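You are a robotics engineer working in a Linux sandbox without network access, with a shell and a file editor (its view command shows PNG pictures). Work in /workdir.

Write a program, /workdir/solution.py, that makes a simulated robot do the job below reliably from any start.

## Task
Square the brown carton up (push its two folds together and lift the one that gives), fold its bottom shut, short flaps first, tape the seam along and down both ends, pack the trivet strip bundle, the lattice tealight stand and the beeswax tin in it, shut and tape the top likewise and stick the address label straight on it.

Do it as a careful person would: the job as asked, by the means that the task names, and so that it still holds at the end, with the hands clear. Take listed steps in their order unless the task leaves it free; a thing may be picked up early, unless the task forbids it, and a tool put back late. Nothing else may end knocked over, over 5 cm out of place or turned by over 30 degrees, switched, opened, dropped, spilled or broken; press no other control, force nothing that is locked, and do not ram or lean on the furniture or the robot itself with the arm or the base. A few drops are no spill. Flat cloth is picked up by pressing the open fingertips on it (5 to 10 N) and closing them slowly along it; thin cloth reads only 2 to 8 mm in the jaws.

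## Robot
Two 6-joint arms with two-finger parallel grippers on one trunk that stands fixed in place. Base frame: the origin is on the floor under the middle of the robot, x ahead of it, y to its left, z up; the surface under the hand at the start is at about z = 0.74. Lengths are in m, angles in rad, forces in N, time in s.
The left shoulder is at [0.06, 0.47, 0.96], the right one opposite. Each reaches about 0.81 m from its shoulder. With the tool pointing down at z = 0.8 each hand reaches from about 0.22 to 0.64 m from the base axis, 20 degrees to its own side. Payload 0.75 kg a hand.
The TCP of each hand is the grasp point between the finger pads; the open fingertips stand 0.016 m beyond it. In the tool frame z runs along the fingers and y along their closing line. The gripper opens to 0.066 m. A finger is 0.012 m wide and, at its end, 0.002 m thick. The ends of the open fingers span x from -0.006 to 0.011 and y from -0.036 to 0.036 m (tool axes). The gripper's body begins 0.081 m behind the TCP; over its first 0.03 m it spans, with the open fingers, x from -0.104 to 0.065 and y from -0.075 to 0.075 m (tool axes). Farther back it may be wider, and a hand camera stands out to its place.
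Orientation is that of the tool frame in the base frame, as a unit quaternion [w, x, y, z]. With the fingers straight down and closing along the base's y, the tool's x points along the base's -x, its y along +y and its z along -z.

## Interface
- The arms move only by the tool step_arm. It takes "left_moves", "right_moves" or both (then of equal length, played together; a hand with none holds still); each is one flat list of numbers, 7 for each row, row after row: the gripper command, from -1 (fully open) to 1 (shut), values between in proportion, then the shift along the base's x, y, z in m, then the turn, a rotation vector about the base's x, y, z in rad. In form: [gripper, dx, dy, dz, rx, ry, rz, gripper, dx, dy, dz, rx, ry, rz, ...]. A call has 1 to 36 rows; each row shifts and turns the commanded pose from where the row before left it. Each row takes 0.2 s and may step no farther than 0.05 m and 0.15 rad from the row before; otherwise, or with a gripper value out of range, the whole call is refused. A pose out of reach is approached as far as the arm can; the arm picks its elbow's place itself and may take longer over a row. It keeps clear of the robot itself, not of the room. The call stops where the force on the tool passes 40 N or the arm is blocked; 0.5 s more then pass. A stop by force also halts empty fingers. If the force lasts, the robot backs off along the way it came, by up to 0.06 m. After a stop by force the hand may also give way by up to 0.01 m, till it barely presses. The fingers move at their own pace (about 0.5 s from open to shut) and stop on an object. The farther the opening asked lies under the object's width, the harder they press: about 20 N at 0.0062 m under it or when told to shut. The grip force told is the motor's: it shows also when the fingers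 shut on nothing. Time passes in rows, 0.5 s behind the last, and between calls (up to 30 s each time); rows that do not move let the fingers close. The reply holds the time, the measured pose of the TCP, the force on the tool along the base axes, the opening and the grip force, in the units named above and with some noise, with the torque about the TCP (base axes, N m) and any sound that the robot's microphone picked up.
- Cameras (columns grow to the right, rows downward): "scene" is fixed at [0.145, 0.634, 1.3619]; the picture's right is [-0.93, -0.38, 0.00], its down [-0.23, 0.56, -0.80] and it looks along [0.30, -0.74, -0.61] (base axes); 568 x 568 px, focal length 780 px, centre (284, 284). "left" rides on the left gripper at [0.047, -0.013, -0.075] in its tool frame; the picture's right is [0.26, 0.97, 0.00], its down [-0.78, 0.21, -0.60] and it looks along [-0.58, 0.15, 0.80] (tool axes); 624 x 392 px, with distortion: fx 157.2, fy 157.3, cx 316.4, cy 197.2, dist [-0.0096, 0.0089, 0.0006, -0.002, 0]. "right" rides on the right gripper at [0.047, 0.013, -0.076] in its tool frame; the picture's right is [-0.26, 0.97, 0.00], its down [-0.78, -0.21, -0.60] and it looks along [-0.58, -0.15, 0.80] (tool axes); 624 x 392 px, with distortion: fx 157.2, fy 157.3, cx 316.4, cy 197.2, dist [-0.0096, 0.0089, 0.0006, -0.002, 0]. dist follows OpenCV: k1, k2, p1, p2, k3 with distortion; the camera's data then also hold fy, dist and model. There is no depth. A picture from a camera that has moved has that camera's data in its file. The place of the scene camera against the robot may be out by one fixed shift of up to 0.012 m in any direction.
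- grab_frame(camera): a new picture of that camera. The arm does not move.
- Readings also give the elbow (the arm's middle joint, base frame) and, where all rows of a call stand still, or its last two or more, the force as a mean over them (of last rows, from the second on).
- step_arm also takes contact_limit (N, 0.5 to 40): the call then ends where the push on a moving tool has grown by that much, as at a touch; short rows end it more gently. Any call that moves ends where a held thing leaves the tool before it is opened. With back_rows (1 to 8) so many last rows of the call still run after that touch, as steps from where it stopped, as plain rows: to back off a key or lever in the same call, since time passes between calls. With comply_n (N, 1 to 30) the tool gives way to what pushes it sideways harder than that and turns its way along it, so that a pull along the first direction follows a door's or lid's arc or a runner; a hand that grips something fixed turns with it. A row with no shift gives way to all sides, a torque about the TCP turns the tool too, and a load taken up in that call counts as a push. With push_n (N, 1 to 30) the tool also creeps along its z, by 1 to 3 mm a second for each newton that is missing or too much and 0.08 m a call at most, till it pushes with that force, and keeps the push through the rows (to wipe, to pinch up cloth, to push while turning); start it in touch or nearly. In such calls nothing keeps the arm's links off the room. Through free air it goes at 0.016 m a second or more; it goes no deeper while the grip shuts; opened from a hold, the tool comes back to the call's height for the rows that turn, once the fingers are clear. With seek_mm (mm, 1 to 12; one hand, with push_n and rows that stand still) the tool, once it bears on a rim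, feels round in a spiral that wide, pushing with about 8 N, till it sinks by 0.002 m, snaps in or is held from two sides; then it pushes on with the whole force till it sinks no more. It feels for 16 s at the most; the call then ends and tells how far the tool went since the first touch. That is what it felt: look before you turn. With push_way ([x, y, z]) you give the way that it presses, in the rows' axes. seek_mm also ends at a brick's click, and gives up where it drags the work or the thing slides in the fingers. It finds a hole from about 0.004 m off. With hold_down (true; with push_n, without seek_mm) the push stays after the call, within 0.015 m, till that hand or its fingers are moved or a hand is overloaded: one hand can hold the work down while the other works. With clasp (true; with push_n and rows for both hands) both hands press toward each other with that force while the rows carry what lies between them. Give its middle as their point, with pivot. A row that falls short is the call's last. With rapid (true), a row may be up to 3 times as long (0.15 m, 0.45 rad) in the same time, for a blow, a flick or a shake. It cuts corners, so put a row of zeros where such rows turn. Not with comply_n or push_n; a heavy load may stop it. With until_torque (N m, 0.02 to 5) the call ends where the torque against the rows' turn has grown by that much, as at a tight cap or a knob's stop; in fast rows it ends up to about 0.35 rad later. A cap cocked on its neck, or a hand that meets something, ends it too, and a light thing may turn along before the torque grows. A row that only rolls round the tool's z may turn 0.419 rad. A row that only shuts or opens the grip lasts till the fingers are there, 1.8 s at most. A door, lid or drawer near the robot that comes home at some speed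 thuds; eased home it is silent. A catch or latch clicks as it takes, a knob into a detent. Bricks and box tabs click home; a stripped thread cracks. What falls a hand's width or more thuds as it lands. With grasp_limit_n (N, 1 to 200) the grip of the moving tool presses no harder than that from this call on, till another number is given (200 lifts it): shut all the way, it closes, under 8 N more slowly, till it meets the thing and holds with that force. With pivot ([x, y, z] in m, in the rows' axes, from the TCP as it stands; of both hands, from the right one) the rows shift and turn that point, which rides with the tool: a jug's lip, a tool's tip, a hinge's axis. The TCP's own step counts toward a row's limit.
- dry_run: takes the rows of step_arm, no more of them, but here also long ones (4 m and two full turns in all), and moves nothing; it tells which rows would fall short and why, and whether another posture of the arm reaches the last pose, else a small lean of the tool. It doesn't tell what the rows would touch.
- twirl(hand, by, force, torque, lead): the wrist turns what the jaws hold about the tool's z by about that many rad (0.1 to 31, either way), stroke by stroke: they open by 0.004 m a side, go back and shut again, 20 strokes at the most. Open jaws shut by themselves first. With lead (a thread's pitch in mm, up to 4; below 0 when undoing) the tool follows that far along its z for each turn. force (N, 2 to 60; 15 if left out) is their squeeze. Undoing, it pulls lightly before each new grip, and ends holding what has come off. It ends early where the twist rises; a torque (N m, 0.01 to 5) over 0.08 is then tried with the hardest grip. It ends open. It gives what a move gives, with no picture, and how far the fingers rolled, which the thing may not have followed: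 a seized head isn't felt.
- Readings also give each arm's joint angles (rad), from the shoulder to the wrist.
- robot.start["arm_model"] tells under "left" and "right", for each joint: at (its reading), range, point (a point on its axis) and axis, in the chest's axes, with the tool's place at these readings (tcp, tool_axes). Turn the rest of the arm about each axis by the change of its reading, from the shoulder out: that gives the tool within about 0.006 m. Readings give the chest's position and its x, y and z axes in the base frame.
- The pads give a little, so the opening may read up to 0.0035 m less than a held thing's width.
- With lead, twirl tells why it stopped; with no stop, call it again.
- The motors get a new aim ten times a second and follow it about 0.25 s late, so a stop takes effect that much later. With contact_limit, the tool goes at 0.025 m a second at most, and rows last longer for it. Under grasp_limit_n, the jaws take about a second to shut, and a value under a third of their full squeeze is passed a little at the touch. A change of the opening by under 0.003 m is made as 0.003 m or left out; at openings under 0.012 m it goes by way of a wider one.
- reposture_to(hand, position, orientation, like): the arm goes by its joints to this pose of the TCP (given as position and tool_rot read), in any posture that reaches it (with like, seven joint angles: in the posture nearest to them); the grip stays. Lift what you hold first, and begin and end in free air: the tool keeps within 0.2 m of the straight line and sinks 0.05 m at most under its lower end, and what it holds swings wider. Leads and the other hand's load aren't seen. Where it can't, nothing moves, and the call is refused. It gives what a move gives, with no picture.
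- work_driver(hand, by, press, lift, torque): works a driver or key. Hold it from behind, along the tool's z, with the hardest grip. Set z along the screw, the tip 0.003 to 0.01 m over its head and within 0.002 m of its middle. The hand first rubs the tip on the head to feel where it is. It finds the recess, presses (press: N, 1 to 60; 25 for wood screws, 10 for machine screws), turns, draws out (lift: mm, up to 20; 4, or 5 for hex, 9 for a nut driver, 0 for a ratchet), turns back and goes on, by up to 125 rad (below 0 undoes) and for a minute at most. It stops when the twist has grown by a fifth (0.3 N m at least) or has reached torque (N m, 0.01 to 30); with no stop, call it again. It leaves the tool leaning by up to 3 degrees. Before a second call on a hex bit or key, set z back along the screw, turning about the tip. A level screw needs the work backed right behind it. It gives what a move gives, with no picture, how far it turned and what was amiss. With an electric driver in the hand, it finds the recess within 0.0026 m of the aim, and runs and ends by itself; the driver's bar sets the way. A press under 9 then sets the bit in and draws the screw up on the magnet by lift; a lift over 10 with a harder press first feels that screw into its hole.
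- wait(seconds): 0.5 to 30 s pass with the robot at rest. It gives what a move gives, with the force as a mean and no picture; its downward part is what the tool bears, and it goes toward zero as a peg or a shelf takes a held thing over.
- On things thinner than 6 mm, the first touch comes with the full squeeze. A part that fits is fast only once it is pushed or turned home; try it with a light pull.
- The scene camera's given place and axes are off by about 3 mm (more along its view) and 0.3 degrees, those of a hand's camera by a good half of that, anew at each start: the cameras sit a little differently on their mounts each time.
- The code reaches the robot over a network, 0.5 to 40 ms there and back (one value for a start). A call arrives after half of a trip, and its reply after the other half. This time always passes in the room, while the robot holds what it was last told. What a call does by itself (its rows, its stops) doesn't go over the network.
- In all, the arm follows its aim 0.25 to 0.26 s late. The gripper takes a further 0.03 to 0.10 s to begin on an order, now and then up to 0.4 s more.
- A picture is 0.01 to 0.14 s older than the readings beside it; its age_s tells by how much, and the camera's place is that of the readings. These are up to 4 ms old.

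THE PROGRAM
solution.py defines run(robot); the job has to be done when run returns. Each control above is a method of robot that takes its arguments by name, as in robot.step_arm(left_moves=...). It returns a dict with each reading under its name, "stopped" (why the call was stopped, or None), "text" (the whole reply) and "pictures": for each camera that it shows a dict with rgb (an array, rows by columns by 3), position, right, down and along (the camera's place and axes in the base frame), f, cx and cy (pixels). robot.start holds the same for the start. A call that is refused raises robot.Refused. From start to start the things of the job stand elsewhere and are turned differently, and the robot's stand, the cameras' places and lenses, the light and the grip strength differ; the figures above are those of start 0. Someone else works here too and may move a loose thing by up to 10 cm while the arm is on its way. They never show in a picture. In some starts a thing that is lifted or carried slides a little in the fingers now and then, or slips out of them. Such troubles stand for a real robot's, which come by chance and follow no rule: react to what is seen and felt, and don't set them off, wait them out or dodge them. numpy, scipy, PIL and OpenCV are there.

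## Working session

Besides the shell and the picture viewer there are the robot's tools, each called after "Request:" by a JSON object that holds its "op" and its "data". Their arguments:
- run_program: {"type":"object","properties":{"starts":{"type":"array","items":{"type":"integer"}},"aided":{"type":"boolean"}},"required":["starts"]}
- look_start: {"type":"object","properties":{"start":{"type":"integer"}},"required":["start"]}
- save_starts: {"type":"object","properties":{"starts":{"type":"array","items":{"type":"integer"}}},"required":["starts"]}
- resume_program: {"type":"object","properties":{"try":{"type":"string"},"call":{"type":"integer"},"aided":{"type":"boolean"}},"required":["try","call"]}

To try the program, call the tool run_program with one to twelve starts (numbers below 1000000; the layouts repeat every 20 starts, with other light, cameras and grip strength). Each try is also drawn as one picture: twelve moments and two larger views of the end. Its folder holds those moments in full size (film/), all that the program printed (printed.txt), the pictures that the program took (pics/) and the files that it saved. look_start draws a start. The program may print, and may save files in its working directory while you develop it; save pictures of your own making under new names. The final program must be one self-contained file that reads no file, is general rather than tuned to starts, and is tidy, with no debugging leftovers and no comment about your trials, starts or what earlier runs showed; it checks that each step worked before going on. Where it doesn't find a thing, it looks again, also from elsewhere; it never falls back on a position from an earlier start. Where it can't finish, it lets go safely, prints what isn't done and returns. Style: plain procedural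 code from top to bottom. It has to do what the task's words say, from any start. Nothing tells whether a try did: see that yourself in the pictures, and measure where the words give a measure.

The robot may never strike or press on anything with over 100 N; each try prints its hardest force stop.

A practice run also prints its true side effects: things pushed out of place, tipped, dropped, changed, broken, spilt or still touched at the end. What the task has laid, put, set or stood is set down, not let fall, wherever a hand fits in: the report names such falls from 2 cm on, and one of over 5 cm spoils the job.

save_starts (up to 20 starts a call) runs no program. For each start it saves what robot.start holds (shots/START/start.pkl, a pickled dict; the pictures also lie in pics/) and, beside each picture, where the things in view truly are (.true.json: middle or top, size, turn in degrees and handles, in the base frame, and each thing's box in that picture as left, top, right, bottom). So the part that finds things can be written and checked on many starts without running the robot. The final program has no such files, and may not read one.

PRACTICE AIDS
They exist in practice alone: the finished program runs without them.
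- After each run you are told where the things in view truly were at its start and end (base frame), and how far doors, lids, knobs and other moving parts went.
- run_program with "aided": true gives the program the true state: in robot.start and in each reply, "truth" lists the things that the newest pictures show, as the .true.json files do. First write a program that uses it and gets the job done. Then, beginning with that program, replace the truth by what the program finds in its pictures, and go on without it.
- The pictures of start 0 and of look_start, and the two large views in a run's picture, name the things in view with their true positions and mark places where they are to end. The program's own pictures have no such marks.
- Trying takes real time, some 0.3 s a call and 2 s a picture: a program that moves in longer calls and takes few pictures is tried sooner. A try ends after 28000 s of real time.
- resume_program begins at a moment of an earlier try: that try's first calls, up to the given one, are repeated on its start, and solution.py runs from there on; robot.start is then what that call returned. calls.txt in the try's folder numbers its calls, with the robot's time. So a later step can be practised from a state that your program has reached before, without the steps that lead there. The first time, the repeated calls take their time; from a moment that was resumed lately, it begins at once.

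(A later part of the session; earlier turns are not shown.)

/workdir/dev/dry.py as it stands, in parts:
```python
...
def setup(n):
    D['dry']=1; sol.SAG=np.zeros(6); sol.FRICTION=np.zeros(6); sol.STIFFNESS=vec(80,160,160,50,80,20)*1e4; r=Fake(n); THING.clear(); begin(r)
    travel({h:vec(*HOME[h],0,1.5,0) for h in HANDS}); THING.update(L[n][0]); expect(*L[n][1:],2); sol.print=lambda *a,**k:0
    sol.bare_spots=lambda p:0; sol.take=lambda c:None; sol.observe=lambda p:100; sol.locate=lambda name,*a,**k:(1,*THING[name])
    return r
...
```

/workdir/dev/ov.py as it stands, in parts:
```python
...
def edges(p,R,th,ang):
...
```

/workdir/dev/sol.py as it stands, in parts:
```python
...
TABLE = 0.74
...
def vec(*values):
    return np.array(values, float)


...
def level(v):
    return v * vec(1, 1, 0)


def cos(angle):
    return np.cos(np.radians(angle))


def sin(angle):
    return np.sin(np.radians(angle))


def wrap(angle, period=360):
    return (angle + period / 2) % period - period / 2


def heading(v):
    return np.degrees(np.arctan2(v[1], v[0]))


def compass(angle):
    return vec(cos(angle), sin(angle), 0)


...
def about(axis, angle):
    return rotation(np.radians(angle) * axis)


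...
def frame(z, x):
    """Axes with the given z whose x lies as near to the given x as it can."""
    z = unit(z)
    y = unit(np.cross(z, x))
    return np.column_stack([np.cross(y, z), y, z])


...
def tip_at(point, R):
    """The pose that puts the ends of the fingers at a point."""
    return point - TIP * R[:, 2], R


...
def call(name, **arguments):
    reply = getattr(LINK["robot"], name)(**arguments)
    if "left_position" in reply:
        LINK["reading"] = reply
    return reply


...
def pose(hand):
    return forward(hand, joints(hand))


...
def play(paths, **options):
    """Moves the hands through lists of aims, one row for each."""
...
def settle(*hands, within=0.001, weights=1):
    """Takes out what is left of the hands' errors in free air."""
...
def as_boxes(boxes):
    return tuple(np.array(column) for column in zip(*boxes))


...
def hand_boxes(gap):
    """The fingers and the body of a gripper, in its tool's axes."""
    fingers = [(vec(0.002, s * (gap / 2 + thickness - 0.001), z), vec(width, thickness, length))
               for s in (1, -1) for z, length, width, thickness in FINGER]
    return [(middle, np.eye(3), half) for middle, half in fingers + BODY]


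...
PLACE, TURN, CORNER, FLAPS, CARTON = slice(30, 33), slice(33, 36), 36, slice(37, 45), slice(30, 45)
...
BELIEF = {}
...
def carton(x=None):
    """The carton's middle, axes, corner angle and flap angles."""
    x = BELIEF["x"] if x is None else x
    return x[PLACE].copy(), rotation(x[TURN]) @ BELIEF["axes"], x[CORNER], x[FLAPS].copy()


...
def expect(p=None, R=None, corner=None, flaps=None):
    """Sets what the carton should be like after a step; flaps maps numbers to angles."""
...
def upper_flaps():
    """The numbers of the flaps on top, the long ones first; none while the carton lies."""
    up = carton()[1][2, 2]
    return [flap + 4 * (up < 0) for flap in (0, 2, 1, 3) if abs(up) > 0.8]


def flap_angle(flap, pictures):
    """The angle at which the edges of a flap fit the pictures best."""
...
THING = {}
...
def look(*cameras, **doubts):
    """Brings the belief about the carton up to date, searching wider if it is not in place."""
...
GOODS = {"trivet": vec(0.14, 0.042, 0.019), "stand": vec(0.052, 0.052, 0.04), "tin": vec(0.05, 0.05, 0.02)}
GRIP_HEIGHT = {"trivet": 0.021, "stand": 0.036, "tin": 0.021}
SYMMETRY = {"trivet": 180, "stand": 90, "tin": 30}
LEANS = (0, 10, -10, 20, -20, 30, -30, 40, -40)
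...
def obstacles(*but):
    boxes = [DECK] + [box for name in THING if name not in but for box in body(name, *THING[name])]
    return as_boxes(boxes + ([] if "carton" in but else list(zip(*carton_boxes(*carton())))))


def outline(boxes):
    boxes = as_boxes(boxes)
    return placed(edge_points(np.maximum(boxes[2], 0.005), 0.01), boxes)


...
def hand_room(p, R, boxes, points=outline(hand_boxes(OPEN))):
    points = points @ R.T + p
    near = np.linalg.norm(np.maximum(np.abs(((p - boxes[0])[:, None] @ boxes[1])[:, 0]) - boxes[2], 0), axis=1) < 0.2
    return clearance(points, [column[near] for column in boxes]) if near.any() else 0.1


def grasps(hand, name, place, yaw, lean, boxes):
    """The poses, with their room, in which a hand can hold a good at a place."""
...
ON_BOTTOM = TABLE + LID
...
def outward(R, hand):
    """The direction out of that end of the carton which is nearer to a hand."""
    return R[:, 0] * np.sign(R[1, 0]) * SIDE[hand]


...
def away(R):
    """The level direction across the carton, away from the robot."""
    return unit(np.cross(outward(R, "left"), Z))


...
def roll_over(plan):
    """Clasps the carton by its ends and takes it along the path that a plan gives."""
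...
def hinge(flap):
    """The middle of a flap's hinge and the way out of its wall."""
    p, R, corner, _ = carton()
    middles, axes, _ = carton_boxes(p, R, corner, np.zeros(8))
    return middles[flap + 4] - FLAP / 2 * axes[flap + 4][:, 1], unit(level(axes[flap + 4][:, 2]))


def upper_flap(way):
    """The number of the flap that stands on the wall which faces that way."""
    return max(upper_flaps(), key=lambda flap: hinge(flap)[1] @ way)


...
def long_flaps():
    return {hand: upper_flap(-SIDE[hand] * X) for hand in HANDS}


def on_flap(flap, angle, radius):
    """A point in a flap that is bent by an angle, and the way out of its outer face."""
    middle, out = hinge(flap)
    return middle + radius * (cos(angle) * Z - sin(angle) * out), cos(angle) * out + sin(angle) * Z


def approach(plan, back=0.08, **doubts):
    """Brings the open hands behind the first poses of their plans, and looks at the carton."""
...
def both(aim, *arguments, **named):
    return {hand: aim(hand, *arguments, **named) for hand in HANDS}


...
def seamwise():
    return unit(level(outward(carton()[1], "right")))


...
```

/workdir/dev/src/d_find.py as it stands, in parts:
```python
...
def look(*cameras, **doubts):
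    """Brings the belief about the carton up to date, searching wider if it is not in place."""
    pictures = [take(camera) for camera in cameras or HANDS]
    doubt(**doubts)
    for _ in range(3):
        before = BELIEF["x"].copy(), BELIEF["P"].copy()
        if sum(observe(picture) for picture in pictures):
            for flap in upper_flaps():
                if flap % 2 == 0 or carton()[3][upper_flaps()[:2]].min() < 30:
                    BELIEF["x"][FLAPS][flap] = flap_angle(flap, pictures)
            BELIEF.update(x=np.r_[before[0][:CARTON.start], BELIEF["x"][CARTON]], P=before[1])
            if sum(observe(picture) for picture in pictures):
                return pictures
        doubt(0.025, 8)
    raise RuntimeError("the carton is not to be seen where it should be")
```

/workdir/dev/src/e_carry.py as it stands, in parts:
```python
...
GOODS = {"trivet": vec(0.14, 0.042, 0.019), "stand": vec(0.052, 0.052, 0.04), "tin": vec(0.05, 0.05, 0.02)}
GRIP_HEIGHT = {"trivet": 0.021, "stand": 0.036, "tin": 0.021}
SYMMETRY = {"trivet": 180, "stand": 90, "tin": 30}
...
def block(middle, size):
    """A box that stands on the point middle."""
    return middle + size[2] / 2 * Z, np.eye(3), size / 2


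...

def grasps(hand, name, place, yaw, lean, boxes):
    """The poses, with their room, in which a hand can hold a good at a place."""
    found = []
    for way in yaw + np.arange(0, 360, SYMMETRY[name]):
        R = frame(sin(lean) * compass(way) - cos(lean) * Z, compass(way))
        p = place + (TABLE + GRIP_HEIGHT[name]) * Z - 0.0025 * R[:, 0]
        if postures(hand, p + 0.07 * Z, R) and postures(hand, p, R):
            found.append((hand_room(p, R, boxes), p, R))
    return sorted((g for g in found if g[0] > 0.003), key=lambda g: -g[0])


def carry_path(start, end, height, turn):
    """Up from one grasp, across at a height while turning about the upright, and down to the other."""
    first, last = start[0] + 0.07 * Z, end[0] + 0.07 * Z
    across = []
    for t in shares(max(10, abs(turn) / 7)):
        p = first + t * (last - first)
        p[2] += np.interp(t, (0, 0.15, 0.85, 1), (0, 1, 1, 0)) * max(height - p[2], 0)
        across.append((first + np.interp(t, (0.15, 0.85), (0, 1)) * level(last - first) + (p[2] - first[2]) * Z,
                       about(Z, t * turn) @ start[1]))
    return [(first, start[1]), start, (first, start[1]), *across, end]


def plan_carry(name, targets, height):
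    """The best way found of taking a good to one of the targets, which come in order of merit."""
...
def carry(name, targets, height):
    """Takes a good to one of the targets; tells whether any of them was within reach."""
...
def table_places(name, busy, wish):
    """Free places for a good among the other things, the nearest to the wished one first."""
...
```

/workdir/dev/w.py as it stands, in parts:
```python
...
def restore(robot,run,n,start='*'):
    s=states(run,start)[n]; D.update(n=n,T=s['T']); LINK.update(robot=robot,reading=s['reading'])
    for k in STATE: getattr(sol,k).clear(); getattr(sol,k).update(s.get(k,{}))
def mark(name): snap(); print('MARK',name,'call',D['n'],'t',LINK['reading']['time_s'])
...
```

View /workdir/runs/076_start35/film.png

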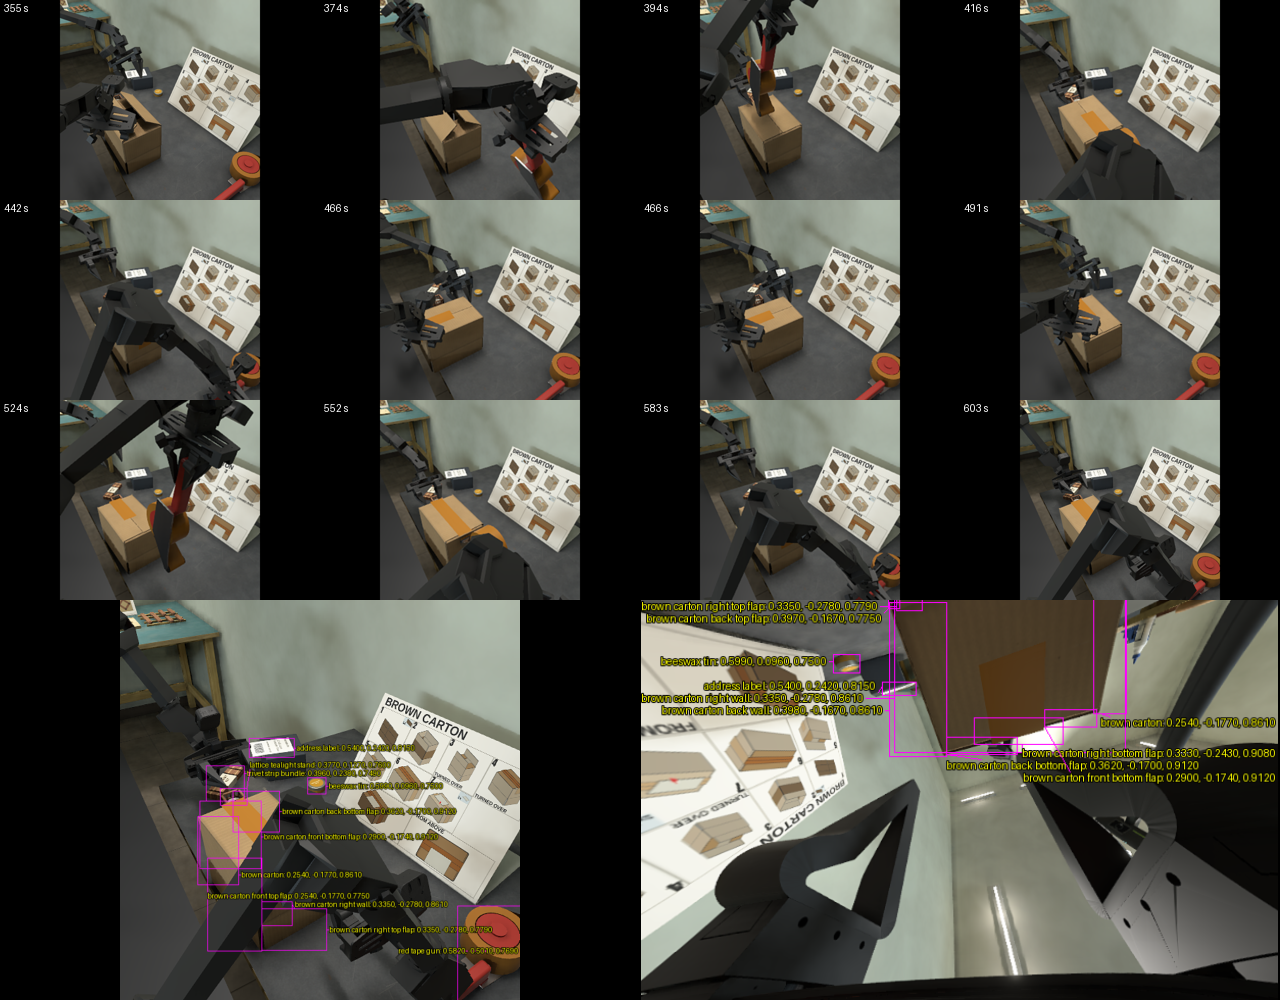

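```bash
cd /workdir; python3 - <<'E'
s=open('dev/src/d_find.py').read()
s=s.replace('''            for flap in upper_flaps():
                if flap % 2 == 0 or carton()[3][upper_flaps()[:2]].min() < 30:
                    BELIEF["x"][FLAPS][flap] = flap_angle(flap, pictures)
''','''            for flap in upper_flaps():
                uncovered = flap % 2 == 0 or carton()[3][upper_flaps()[:2]].min() < 30
                if uncovered and before[1].diagonal()[FLAPS][flap] > 9:
                    BELIEF["x"][FLAPS][flap] = flap_angle(flap, pictures)
''')
open('dev/src/d_find.py','w').write(s)
E
dev/build
cat > solution.py <<'E'
import sys; sys.path.insert(0,'/workdir/dev')
from w import *
def body_():
    expect(flaps=dict.fromkeys(upper_flaps(),90)); print(BELIEF['P'].diagonal()[FLAPS])
    roll_over(onto_side); mark('side')
    roll_over(onto_bottom); mark('flipped')
@guard
def run(robot):
    restore(robot,76,323); body_()
E
```

```text
(no output)
```

Request:
{"op": "resume_program", "data": {"try": "076_start35", "call": 323, "aided": true}}

```text
start 35: the program ran to its end; ended at 652 s after 43 calls; force stops 0; side effects: none; picture: runs/077_start35/film.png
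truly, at the start (base frame, m): brown carton middle [0.34, -0.105, 0.742], turned -87.0 degrees; trivet strip bundle middle [0.396, 0.238, 0.749], turned 41.0 degrees; brown carton inside top [0.295, -0.108, 0.813], turned -87.0 degrees; lattice tealight stand middle [0.342, 0.079, 0.76], turned 33.0 degrees; beeswax tin middle [0.599, 0.096, 0.75], turned 4.0 degrees; address label middle [0.54, 0.242, 0.815], turned -106.0 degrees; brown carton left wall middle [0.338, -0.07, 0.748], turned to 2.0 degrees (shut 90.0, open 0.0); brown carton left top flap middle [0.42, -0.066, 0.748], turned to 0.0 degrees (shut 90.0, open 0.0); brown carton left bottom flap middle [0.255, -0.074, 0.748], turned to 0.0 degrees (shut 90.0, open 0.0); brown carton front top flap middle [0.426, -0.101, 0.742], turned to 0.0 degrees (shut 90.0, open 0.0); brown carton front bottom flap middle [0.253, -0.11, 0.742], turned to 0.0 degrees (shut 90.0, open 0.0); brown carton back wall middle [0.347, -0.245, 0.751], turned to 178.0 degrees (shut 90.0, open 0.0); brown carton back top flap middle [0.433, -0.241, 0.751], turned to 0.0 degrees (shut 90.0, open 0.0); brown carton back bottom flap middle [0.261, -0.249, 0.751], turned to 0.0 degrees (shut 90.0, open 0.0); brown carton right wall middle [0.349, -0.28, 0.744], turned to 2.0 degrees (shut 90.0, open 0.0); brown carton right top flap middle [0.431, -0.276, 0.744], turned to -0.0 degrees (shut 90.0, open 0.0)
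truly, at the end (base frame, m): brown carton middle [0.395, -0.172, 0.792], turned -91.0 degrees; trivet strip bundle middle [0.396, 0.238, 0.749], turned 41.0 degrees; beeswax tin middle [0.599, 0.096, 0.75], turned 4.0 degrees; address label middle [0.54, 0.242, 0.815], turned -106.0 degrees; brown carton right top flap middle [0.321, -0.278, 0.875], turned to 0.0 degrees (shut 90.0, open 0.0); brown carton left top flap middle [0.325, -0.064, 0.875], turned to -0.0 degrees (shut 90.0, open 0.0); brown carton right wall middle [0.321, -0.278, 0.792], turned to 89.1 degrees (shut 90.0, open 0.0); brown carton left wall middle [0.325, -0.064, 0.792], turned to 89.1 degrees (shut 90.0, open 0.0); brown carton back top flap middle [0.252, -0.171, 0.879], turned to 0.6 degrees (shut 90.0, open 0.0); brown carton left bottom flap middle [0.325, -0.1, 0.746], turned to 89.9 degrees (shut 90.0, open 0.0); brown carton front top flap middle [0.395, -0.172, 0.879], turned to 0.5 degrees (shut 90.0, open 0.0); brown carton back wall middle [0.251, -0.171, 0.792], turned to 90.9 degrees (shut 90.0, open 0.0); label feeder middle [0.565, 0.235, 0.777], turned -106.0 degrees; red tape gun middle [0.582, -0.501, 0.769], turned 4.0 degrees
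truly, parts that move: brown carton left wall turns from 90 (shut) to 0 (open) degrees: 2 at the start, 2 to 89.2 on the way, 89.1 at the end; brown carton left top flap turns from 90 (shut) to 0 (open) degrees: 0 at the start, 0 to 0 on the way, -0 at the end; brown carton left bottom flap turns from 90 (shut) to 0 (open) degrees: 0 at the start, 0 to 90 on the way, 89.9 at the end; brown carton front top flap turns from 90 (shut) to 0 (open) degrees: 0 at the start, -0.6 to 2.1 on the way, 0.5 at the end; brown carton front bottom flap turns from 90 (shut) to 0 (open) degrees: 0 at the start, 0 to 90.4 on the way, 90.2 at the end; brown carton back wall turns from 90 (shut) to 0 (open) degrees: 178 at the start, 90.8 to 178 on the way, 90.9 at the end; brown carton back top flap turns from 90 (shut) to 0 (open) degrees: 0 at the start, -0.6 to 3.4 on the way, 0.6 at the end; brown carton back bottom flap turns from 90 (shut) to 0 (open) degrees: 0 at the start, 0 to 90.3 on the way, 90.3 at the end
```

```bash
cd /workdir; dev/p; grep -n "def splay" -A32 dev/st.py
```

```text
077_start35
[0.2943 0.3034 0.3101 0.2517 0.2935 1.7791 0.1829 2.1657]
roll_over n=331 0.325 -0.174 0.863 yaw -86 c 89 f 1 0 -0 0 90 90 90 90 | err -2 1 1 a 0.6 c 0
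 felt {'left': 0.00030918717093441836 'right': 0.002105510400420117}
 held ['left' [-1 1 -2] 'right' [-1 1 0]]
roll_over n=345 0.318 -0.171 0.814 yaw -89 c 89 f 1 1 -0 0 90 90 89 90 | err -3 1 0 a 0.8 c -0
MARK side call 345 t 619.1
roll_over n=350 0.321 -0.170 0.814 yaw -90 c 89 f 1 -0 0 1 88 90 90 90 | err -1 2 0 a 0.6 c -0
 felt {'left': 0.001097537145988264 'right': 0.001500421595787933}
 held ['left' [-2 -1 1] 'right' [-4 1 2]]
roll_over n=366 0.318 -0.169 0.793 yaw -93 c 87 f 1 -0 1 -1 88 90 89 90 | err -6 5 0 a 0.9 c -2
MARK flipped call 366 t 651.7
166:def splay():
167-    st=see('splay'); p=st[0]; _,u,v=axes(st); L,_=sides(st,'top'); T={'left':frame(-Z+0.5*u,Z),'right':frame(-Z-0.5*u,Z)}
168-    def at(b,r,up=0,off=0,F=0):
169-        o=[]
170-        for h,n,s in zip(HANDS,L,(-1,1)):
171-            c,nn=flapway(st,n,b,r,side=-1); o.append((tip(c+s*0.04*u+up*Z+(0.004+off)*nn,T[h]),T[h],1,-F*nn))
172-        return o
173-    for h,q in zip(HANDS,at(0,0.05,0.08,0.02)): rep(h,*q[:2],like=(*S[h]['q'][:3],0,1,0))
174-    go(*at(0,0.05,0.06,0.02)); go(*at(0,0.05,0,0.02),step=0.02); see('in')
175-    for b,F in ((0,1),(-20,4),(-40,5),(-60,5),(-80,5)):
176-        go(*at(b,0.05,F=F),step=0.01,free=False); see(b); fs()
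177-    go(*at(-30,0.05,0.03),free=False); go(*at(-30,0.05,0.1)); see('rel')
178-def slant(yaw,a,cam=1):
179-    """fingers closing across the heading yaw, wrist leaning back by a"""
180-    d=Rz(yaw)@X; return frame(-np.cos(np.radians(a))*Z+np.sin(np.radians(a))*d,cam*d)
```

```bash
cd /workdir
cat > /tmp/f1.py <<'E'
import sys; sys.path.insert(0,'/workdir/dev')
from dry import *
setup(0); THING.clear()
for near,far,short,up in ((-40,-45,0,0.008),(-50,-60,0,0.008),(-45,-45,-30,0.008)):
    expect(vec(0.32,-0.17,ON_BOTTOM),frame(Z,Y),90,{**dict.fromkeys(range(4,8),90),**dict.fromkeys(range(4),short)})
    expect(flaps={upper_flap(-X):near,upper_flap(X):far}); B=obstacles()
    print(near,far,short)
    for name,yaws in (('trivet',(90,)),('stand',(0,)),('tin',(0,))):
        print(name,' a=',np.arange(-0.06,0.061,0.015))
        for b in (0.04,0.03,0.02,0.01,0,-0.02,-0.03,-0.04):
            row=''
            for a in np.arange(-0.06,0.061,0.015):
                best=(0,0)
                for yaw in yaws:
                    for lean in LEANS:
                        g=grasps('right',name,vec(0.32+b,-0.17-a,0.007+up),yaw,lean,B)
                        if g and g[0][0]>best[0]: best=(g[0][0],lean,heading(g[0][2][:,0]))
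                row+='%4.0f/%3d/%4.0f'%(best[0]*1000,best[1],best[2]) if best[0] else '      .      '
            print('%5.2f'%b,row)
E
python3 /tmp/f1.py
```

```text
-40 -45 0
trivet  a= [-0.06  -0.045 -0.03  -0.015  0.     0.015  0.03   0.045  0.06 ]
 0.04       .            .            .            .            .            .            .            .            .      
 0.03       .            .            .            .            .            .            .            .            .      
 0.02       .            .            .            .            .            .            .            .            .      
 0.01       .            .            .            .            .            .            .            .            .      
 0.00       .            .         5/  0/  90   5/  0/  90      .         5/  0/ -90   5/  0/ -90      .            .      
-0.02       .            .            .            .            .            .            .            .            .      
-0.03       .            .            .            .            .            .            .            .            .      
-0.04       .            .            .            .            .            .            .            .            .      
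stand  a= [-0.06  -0.045 -0.03  -0.015  0.     0.015  0.03   0.045  0.06 ]
 0.04       .            .            .        15/-20/ 180  15/-20/ 180  15/-20/ 180      .            .            .      
 0.03       .            .            .        15/-10/ 180  20/-10/ 180  15/-10/ 180      .            .            .      
 0.02       .            .            .        15/-10/ 180  20/-10/ 180  15/-10/ 180      .            .            .      
 0.01       .         4/ 10/  90   4/  0/  90  14/  0/   0  14/  0/   0  14/  0/   0   4/  0/ -90   4/ 10/ -90      .      
 0.00    8/-20/ -90  12/ 10/  90  12/  0/  90  13/  0/  90  12/-10/  90  13/  0/ -90  12/  0/ -90  12/ 10/ -90   8/-20/  90
-0.02       .            .            .        15/-10/   0  18/-10/   0  15/-10/   0      .            .            .      
-0.03       .            .            .        15/-10/   0  15/-10/   0  15/-10/   0      .            .            .      
-0.04       .            .            .        15/-20/   0  15/-20/   0  15/-20/   0      .            .            .      
tin  a= [-0.06  -0.045 -0.03  -0.015  0.     0.015  0.03   0.045  0.06 ]
 0.04       .            .            .        11/-20/ 180  11/-20/ 180  11/-20/ 180      .            .            .      
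 0.03       .            .            .         9/-20/ 180   9/-20/ 180   9/-20/ 180      .            .            .      
 0.02       .            .         6/-10/-150  12/-10/ 180  12/-10/ 180  12/-10/ 180   6/-10/ 150      .            .      
 0.01       .            .            .         5/-10/ 180   5/-10/ 180   5/-10/ 180      .            .            .      
 0.00       .            .         5/  0/  90   6/  0/ 120      .         6/  0/-120   5/  0/ -90      .            .      
-0.02       .            .         4/-10/ -30   7/-10/   0   7/-10/   0   7/-10/   0   4/-10/  30      .            .      
-0.03       .            .            .         9/-20/   0   9/-20/   0   9/-20/   0      .            .            .      
-0.04       .            .            .        11/-20/   0  11/-20/   0  11/-20/   0      .            .            .      
-50 -60 0
trivet  a= [-0.06  -0.045 -0.03  -0.015  0.     0.015  0.03   0.045  0.06 ]
 0.04       .            .            .            .            .            .            .            .            .      
 0.03       .            .            .            .            .            .            .            .            .      
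 0.02       .            .            .            .            .            .            .            .            .      
 0.01       .            .         4/  0/  90   4/  0/  90      .         4/  0/ -90   4/  0/ -90      .            .      
 0.00       .         4/ 10/  90   7/  0/  90   7/  0/  90   4/-10/  90   7/  0/ -90   7/  0/ -90   4/ 10/ -90      .      
-0.02       .            .            .            .            .            .            .            .            .      
-0.03       .            .            .            .            .            .            .            .            .      
-0.04       .            .            .            .            .            .            .            .            .      
stand  a= [-0.06  -0.045 -0.03  -0.015  0.     0.015  0.03   0.045  0.06 ]
 0.04       .            .            .        15/-20/ 180  15/-20/ 180  15/-20/ 180      .            .            .      
 0.03       .            .            .        15/-10/ 180  21/-10/ 180  15/-10/ 180      .            .            .      
 0.02       .            .            .        15/  0/   0  20/-10/ 180  15/  0/   0      .            .            .      
 0.01    4/ 20/  90   4/ 10/  90   4/  0/  90  15/  0/   0  22/  0/ 180  15/  0/   0   4/  0/ -90   4/ 10/ -90   4/ 20/ -90
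 0.00   10/-20/ -90  12/ 10/  90  12/  0/  90  15/  0/   0  24/  0/ 180  15/  0/   0  12/  0/ -90  12/ 10/ -90  10/-20/  90
-0.02       .            .            .        15/-10/   0  20/-10/   0  15/-10/   0      .            .            .      
-0.03       .            .            .        15/ 10/ 180  21/-10/   0  15/ 10/ 180      .            .            .      
-0.04       .            .            .        15/-20/   0  15/-20/   0  15/-20/   0      .            .            .      
tin  a= [-0.06  -0.045 -0.03  -0.015  0.     0.015  0.03   0.045  0.06 ]
 0.04       .            .            .        11/-20/ 180  11/-20/ 180  11/-20/ 180      .            .            .      
 0.03       .            .            .        12/-10/ 180  12/-10/ 180  12/-10/ 180      .            .            .      
 0.02       .            .         6/-10/-150  12/-10/ 180  12/-10/ 180  12/-10/ 180   6/-10/ 150      .            .      
 0.01       .            .         4/  0/  90   9/  0/ 180   9/  0/ 180   9/  0/ 180   4/  0/ -90      .            .      
 0.00       .         4/ 10/  90   7/  0/  90  13/  0/ 180  13/  0/ 180  13/  0/ 180   7/  0/ -90   4/ 10/ -90      .      
-0.02       .            .         6/-10/ -30  12/-10/   0  12/-10/   0  12/-10/   0   6/-10/  30      .            .      
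-0.03       .            .            .        12/-10/   0  12/-10/   0  12/-10/   0      .            .            .      
-0.04       .            .            .        11/-20/   0  11/-20/   0  11/-20/   0      .            .            .      
-45 -45 -30
trivet  a= [-0.06  -0.045 -0.03  -0.015  0.     0.015  0.03   0.045  0.06 ]
 0.04       .            .            .            .            .            .            .            .            .      
 0.03       .            .            .            .            .            .            .            .            .      
 0.02       .            .            .            .            .            .            .            .            .      
 0.01       .            .            .            .            .            .            .            .            .      
 0.00       .         5/  0/  90   6/  0/  90   6/  0/  90   6/  0/  90   6/  0/  90   6/  0/ -90   5/  0/ -90      .      
-0.02       .            .            .            .            .            .            .            .            .      
-0.03       .            .            .            .            .            .            .            .            .      
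-0.04       .            .            .            .            .            .            .            .            .      
stand  a= [-0.06  -0.045 -0.03  -0.015  0.     0.015  0.03   0.045  0.06 ]
 0.04       .            .        12/ 10/   0  15/-20/ 180  15/-20/ 180  15/-20/ 180  12/ 10/   0      .            .      
 0.03       .            .        14/-10/ 180  20/-10/ 180  20/-10/ 180  20/-10/ 180  14/-10/ 180      .            .      
 0.02       .         3/  0/   0  14/-10/ 180  20/-10/ 180  20/-10/ 180  20/-10/ 180  14/-10/ 180   3/  0/   0      .      
 0.01    4/ 10/  90   4/  0/  90  16/  0/   0  16/  0/   0  16/  0/   0  16/  0/   0  16/  0/   0   4/  0/ -90   4/ 10/ -90
 0.00   13/ 10/  90  14/-10/ -90  14/  0/  90  14/  0/  90  14/  0/  90  14/  0/ -90  14/  0/ -90  14/-10/  90  13/ 10/ -90
-0.02       .         3/  0/ 180  14/-10/   0  20/-10/   0  20/-10/   0  20/-10/   0  14/-10/   0   3/  0/ 180      .      
-0.03       .            .        14/-10/   0  20/-10/   0  20/-10/   0  20/-10/   0  14/-10/   0      .            .      
-0.04       .            .        12/ 10/ 180  15/-20/   0  15/-20/   0  15/-20/   0  12/ 10/ 180      .            .      
tin  a= [-0.06  -0.045 -0.03  -0.015  0.     0.015  0.03   0.045  0.06 ]
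 0.04       .            .         4/-20/ 180  11/-20/ 180  11/-20/ 180  11/-20/ 180   4/-20/ 180      .            .      
 0.03       .            .         6/-10/ 180   9/-20/ 180   9/-20/ 180   9/-20/ 180   6/-10/ 180      .            .      
 0.02       .            .         7/-10/ 180  12/-10/ 180  12/-10/ 180  12/-10/ 180   7/-10/ 180      .            .      
 0.01       .            .         6/  0/   0   6/  0/   0   6/  0/   0   6/  0/   0   6/  0/   0      .            .      
 0.00       .         5/  0/  90   6/  0/ 120   6/  0/ 120   6/  0/ 120   6/  0/-120   6/  0/-120   5/  0/ -90      .      
-0.02       .            .         7/-10/   0  12/-10/   0  12/-10/   0  12/-10/   0   7/-10/   0      .            .      
-0.03       .            .         6/-10/   0   9/-20/   0   9/-20/   0   9/-20/   0   6/-10/   0      .            .      
-0.04       .            .         4/-20/   0  11/-20/   0  11/-20/   0  11/-20/   0   4/-20/   0      .            .      
```

```bash
cd /workdir; cat > /tmp/f1.py <<'E'
import sys; sys.path.insert(0,'/workdir/dev')
from dry import *
setup(0); THING.clear()
def gr(name,place,yaw,lean,roll,B):
    o=[]
    for way in yaw + np.arange(0, 360, max(SYMMETRY[name],90)):
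        R = about(compass(way),roll)@frame(sin(lean) * compass(way) - cos(lean) * Z, compass(way))
        p = place + (TABLE + GRIP_HEIGHT[name]+GOODS[name][1]/2*abs(sin(roll))) * Z - 0.0025 * R[:, 0]
        o.append((hand_room(p,R,B,outline(hand_boxes(GOODS[name][1]+0.01))),lean,roll,wrap(way)))
    return max(o)
for near,far,short,up in ((-30,-30,0,0.004),(-40,-45,0,0.004)):
    expect(vec(0.32,-0.17,ON_BOTTOM),frame(Z,Y),90,{**dict.fromkeys(range(4,8),90),**dict.fromkeys(range(4),short)})
    expect(flaps={upper_flap(-X):near,upper_flap(X):far}); B=obstacles()
    print(near,far,short)
    for name,yaws in (('trivet',(90,)),('stand',(0,)),('tin',(0,))):
        print(name,' a=',np.arange(0,0.061,0.015))
        for b in (0.04,0.03,0.02,0.01,0,-0.01,-0.02,-0.03):
            row=''
            for a in np.arange(0,0.061,0.015):
                best=max(gr(name,vec(0.32+b,-0.17-a,0.007+up),yaws[0],lean,roll,B) for lean in (0,10,-10,20,-20) for roll in (0,8,-8,15,-15))
                row+='%5.0f/%3d/%3d/%4.0f'%(best[0]*1000,*best[1:]) if best[0]>0.002 else '         .        '
            print('%5.2f'%b,row)
E
python3 /tmp/f1.py
```

```text
-30 -30 0
trivet  a= [0.    0.015 0.03  0.045 0.06 ]
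 0.04          .                 .                 .                 .                 .        
 0.03          .                 .                 .                 .                 .        
 0.02          .                 .                 .                 .                 .        
 0.01          .                 .                 .                 .                 .        
 0.00          .                 .                 .                 .                 .        
-0.01          .                 .                 .                 .                 .        
-0.02          .                 .                 .                 .                 .        
-0.03          .                 .                 .                 .                 .        
stand  a= [0.    0.015 0.03  0.045 0.06 ]
 0.04    15/-20/  8/-180   15/-20/  8/-180   11/-20/ 15/-180    6/-20/ 15/-180         .        
 0.03    13/-20/  0/-180   13/-20/  0/-180   11/-20/ 15/-180    6/-20/ 15/-180         .        
 0.02     5/-10/  0/-180    5/-10/  0/-180    3/-10/  8/-180    3/ 10/ 15/-180         .        
 0.01     9/-10/  0/-180    9/-10/  0/-180    9/-10/  8/-180    7/-10/ 15/-180         .        
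 0.00     6/-10/  0/  90    8/  0/  0/ -90    8/  0/  0/ -90    6/ 10/  0/ -90    3/-20/  0/  90
-0.01     9/-10/  0/   0    9/-10/  0/   0    9/-10/ -8/   0    7/-10/-15/   0         .        
-0.02     5/-10/  0/   0    5/-10/  0/   0    3/-10/ -8/   0    3/ 10/-15/   0         .        
-0.03    13/-20/  0/   0   13/-20/  0/   0   11/-20/-15/   0    6/-20/-15/   0         .        
tin  a= [0.    0.015 0.03  0.045 0.06 ]
 0.04     3/-20/  0/-180    3/-20/  0/-180         .                 .                 .        
 0.03     8/-20/  0/-180    7/-20/  0/-180    7/-20/  8/-180    5/-20/ 15/-180         .        
 0.02     3/ 20/  0/   0    3/ 20/  0/   0         .                 .                 .        
 0.01     2/-10/  0/-180    2/-10/  0/-180         .                 .                 .        
 0.00     3/ 10/-15/-180    3/ 10/-15/   0    3/ 10/-15/   0    3/ 10/-15/   0         .        
-0.01     2/-10/  0/   0    2/-10/  0/   0         .                 .                 .        
-0.02     3/ 20/  0/-180    3/ 20/  0/-180         .                 .                 .        
-0.03     8/-20/  0/   0    7/-20/  0/   0    7/-20/ -8/   0    5/-20/-15/   0         .        
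-40 -45 0
trivet  a= [0.    0.015 0.03  0.045 0.06 ]
 0.04          .                 .                 .                 .                 .        
 0.03          .                 .                 .                 .                 .        
 0.02     4/-10/  8/ -90    5/  0/  8/ -90    5/  0/  8/ -90    3/ 10/  8/ -90         .        
 0.01          .                 .                 .                 .                 .        
 0.00          .            2/  0/  0/ -90    2/  0/  0/ -90    2/  0/  0/  90         .        
-0.01          .                 .                 .                 .                 .        
-0.02          .            4/  0/ -8/ -90    4/  0/ -8/ -90    2/  0/  8/  90         .        
-0.03          .                 .                 .                 .                 .        
stand  a= [0.    0.015 0.03  0.045 0.06 ]
 0.04    15/-20/  8/-180   15/-20/ 15/-180   15/-20/ 15/-180    8/-10/ 15/-180         .        
 0.03    16/-10/  0/-180   15/-10/  0/-180   11/-10/  8/-180    8/-10/ 15/-180         .        
 0.02    18/-10/  0/-180   17/-10/  8/-180   16/-10/ 15/-180    8/-10/ 15/-180         .        
 0.01    11/  0/  0/   0   11/  0/  0/   0   10/  0/ -8/   0    8/  0/-15/   0         .        
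 0.00    10/-10/  0/  90   12/  0/  0/ -90   12/  0/  0/ -90    9/ 10/  0/ -90    6/-20/  0/  90
-0.01    12/  0/  0/-180   12/  0/  0/-180   11/  0/  8/-180    9/  0/ 15/-180    2/-20/  8/  90
-0.02    14/-10/  0/   0   14/-10/  0/   0   11/-10/ -8/   0    8/-10/-15/   0         .        
-0.03    13/-20/  0/   0   13/-20/  0/   0   11/-20/-15/   0    6/-20/-15/   0         .        
tin  a= [0.    0.015 0.03  0.045 0.06 ]
 0.04     8/-20/  0/-180    9/-20/  8/-180    9/-20/  8/-180    6/-20/ 15/-180         .        
 0.03     8/-20/  0/-180    7/-20/  8/-180    7/-20/  8/-180    5/-20/ 15/-180         .        
 0.02     8/-10/  0/-180    8/-10/  8/-180    8/-10/  8/-180    6/-10/ 15/-180         .        
 0.01     4/-10/  0/-180    4/-10/  0/-180    4/-10/ 15/-180    4/-10/ 15/-180         .        
 0.00     2/ 10/  0/-180    2/ 10/  0/-180    2/  0/  0/ -90    2/  0/  0/  90         .        
-0.01     4/-10/  0/   0    4/-10/  0/   0    4/-10/ -8/   0    4/-10/-15/   0         .        
-0.02     4/-10/  0/   0    4/-10/  0/   0    3/-10/ -8/   0    2/  0/  8/  90         .        
-0.03     8/-20/  0/   0    7/-20/ -8/   0    7/-20/ -8/   0    5/-20/-15/   0         .        
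```

```bash
cd /workdir; python3 - <<'E'
s=open('dev/src/e_carry.py').read()
s=s.replace('GRIP_HEIGHT = {"trivet": 0.021, "stand": 0.036, "tin": 0.021}','GRIP_HEIGHT = {"trivet": 0.023, "stand": 0.036, "tin": 0.022}')
s=s.replace('''def grasps(hand, name, place, yaw, lean, boxes):
    """The poses, with their room, in which a hand can hold a good at a place."""
    found = []
    for way in yaw + np.arange(0, 360, SYMMETRY[name]):
        R = frame(sin(lean) * compass(way) - cos(lean) * Z, compass(way))
        p = place + (TABLE + GRIP_HEIGHT[name]) * Z - 0.0025 * R[:, 0]
''','''def grasps(hand, name, place, yaw, lean, boxes):
    """The poses, with their room, in which a hand can hold a good at a place.

    In the carton the hand may also tilt sideways, so that the good lands on one edge first.
    """
    found = []
    tilts = (0, 8, -8, 14, -14) if place[2] else (0,)
    for way, tilt in itertools.product(yaw + np.arange(0, 360, SYMMETRY[name]), tilts):
        R = about(compass(way), tilt) @ frame(sin(lean) * compass(way) - cos(lean) * Z, compass(way))
        p = place + (TABLE + GRIP_HEIGHT[name] + GOODS[name][1] / 2 * abs(sin(tilt))) * Z - 0.0025 * R[:, 0]
''')
s=s.replace("found.append((hand_room(p, R, boxes), p, R))","found.append((hand_room(p, R, boxes) - 0.00005 * abs(tilt), p, R))")
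s=s.replace("    return [(first, start[1]), start, (first, start[1]), *across, end]","    return [(first, start[1]), start, (first, start[1]), *across, (across[-1][0], end[1]), end]")
s=s.replace("first, last = start[0] + 0.07 * Z, end[0] + 0.07 * Z","first, last = start[0] + 0.07 * Z, end[0] + 0.07 * Z")
open('dev/src/e_carry.py','w').write(s)
open('dev/src/i_pack.py','w').write('''# ---------------------------------------------------------------- packing

SLOTS = {"trivet": ((0.02, 0.024), (-0.02, 0.024), (0, 0.024), (0.02, 0.02), (-0.02, 0.02)),
         "tin": ((-0.04, -0.036), (-0.036, -0.036)), "stand": ((0.03, -0.036), (0.026, -0.036))}
FLOOR = 0.012


def flap_tool(hand):
    return frame(-Z - 0.5 * outward(carton()[1], hand), Z)


def splay():
    """Bends the long flaps outward and holds them there, so that a hand fits in between."""
    def aim(hand, angle, back=0.0, up=0.0, force=0.0):
        point, normal = on_flap(long_flaps()[hand], angle * (0.87 if hand == "left" else 1), 0.05)
        return *tip_at(point - (0.005 + back) * normal + up * Z, flap_tool(hand)), 0, force * normal

    approach(lambda hand: [aim(hand, 0, 0.015, 0.04), aim(hand, -100)], 0.05, slide=0.001)
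    first = max(carton()[3][upper_flaps()[:2]])
    go(both(aim, first, 0.018, 0.04))
    go(both(aim, first, 0.018), step=0.015)
    settle(*HANDS, within=0.002)
    play({hand: [aim(hand, first, 0.009)] + [aim(hand, a, force=np.interp(first - a, (0, 30), (0, 4.5)))
                                            for a in np.linspace(first, -100, 22)] for hand in HANDS}, free=False)
    print('   splay',[((pose(h)[0]-ARM[h]['p'])*1000).round(0) for h in HANDS])
    call("wait", seconds=30)
    play({hand: [aim(hand, a, 0.004, force=(-50 - a) / 12) for a in (-90, -75, -60, -50)]
          + [aim(hand, -35, 0.015, up) for up in (0.01, 0.04)] for hand in HANDS}, free=False)
    go({hand: (*aim(hand, -35, 0.015, 0.1)[:2], OPEN) for hand in HANDS})
    expect(flaps=dict(zip(long_flaps().values(), (-50, -58))))
    look(slide=0.006, yaw=3, flaps=dict.fromkeys(long_flaps().values(), 6))


def unsplay():
    """Brings the long flaps upright again by their free edges."""
    def aim(hand, share, back=0.0, up=0.0):
        flap = long_flaps()[hand]
        edge = on_flap(flap, share * carton()[3][flap] - 2 * (1 - share), FLAP)[0]
        return *tip_at(edge + (0.008 + back) * hinge(flap)[1] + (up - 0.016) * Z, flap_tool(hand)), 0

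    approach(lambda hand: [aim(hand, 1, 0.012, 0.04), aim(hand, 0)], 0.05, slide=0.001)
    go(both(aim, 1, 0.012, 0.04))
    go(both(aim, 1, 0.012), step=0.015)
    settle(*HANDS, within=0.002)
    play({hand: [aim(hand, 1, 0.006)] + [aim(hand, t) for t in np.linspace(1, 0, 12)] for hand in HANDS}, free=False)
    go(both(aim, 0, 0.012, 0.03), step=0.015)
    go({hand: (*aim(hand, 0, 0.012, 0.08)[:2], OPEN) for hand in HANDS})
    expect(flaps=dict.fromkeys(long_flaps().values(), -3))
    look(slide=0.004, yaw=2, flaps=dict.fromkeys(long_flaps().values(), 4))


def slots(name):
    p, R, _, _ = carton()
    return [(level(p) + along * seamwise() + across * away(R) + FLOOR * Z, heading(seamwise()))
            for along, across in SLOTS[name]]


def hand_over(name):
    """Moves a good to a place from where it can be carried into the carton."""
    now, usable = THING[name], []
    shell = as_boxes([block(level(carton()[0]) + TABLE * Z, vec(2 * FLANK, 2 * END + 0.03, 0.2))])
    for THING[name] in table_places(name, shell, level(carton()[0]) + vec(-0.06, 0.17, 0)):
        if len(usable) < 8 and plan_carry(name, slots(name)[:2], 0.96):
            usable.append(THING[name])
    THING[name] = now
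    return carry(name, usable, 0.87)


def pack():
    """Sets the goods down side by side on the carton's floor, the trivet first if it can be."""
    waiting = list(SLOTS)
    while waiting:
        for name in waiting:
            if carry(name, slots(name), 0.96) or hand_over(name) and carry(name, slots(name), 0.96):
                waiting.remove(name)
                break
        else:
            raise RuntimeError(f"the {waiting[0]} cannot be brought into the carton")


''')
E
sed -n '/^def carry_path/,/^def plan_carry/p' dev/src/e_carry.py
```

```text
def carry_path(start, end, height, turn):
    """Up from one grasp, across at a height while turning about the upright, and down to the other."""
    first, last = start[0] + 0.07 * Z, end[0] + 0.07 * Z
    across = []
    for t in shares(max(10, abs(turn) / 7)):
        p = first + t * (last - first)
        p[2] += np.interp(t, (0, 0.15, 0.85, 1), (0, 1, 1, 0)) * max(height - p[2], 0)
        across.append((first + np.interp(t, (0.15, 0.85), (0, 1)) * level(last - first) + (p[2] - first[2]) * Z,
                       about(Z, t * turn) @ start[1]))
    return [(first, start[1]), start, (first, start[1]), *across, (across[-1][0], end[1]), end]


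def plan_carry(name, targets, height):
```

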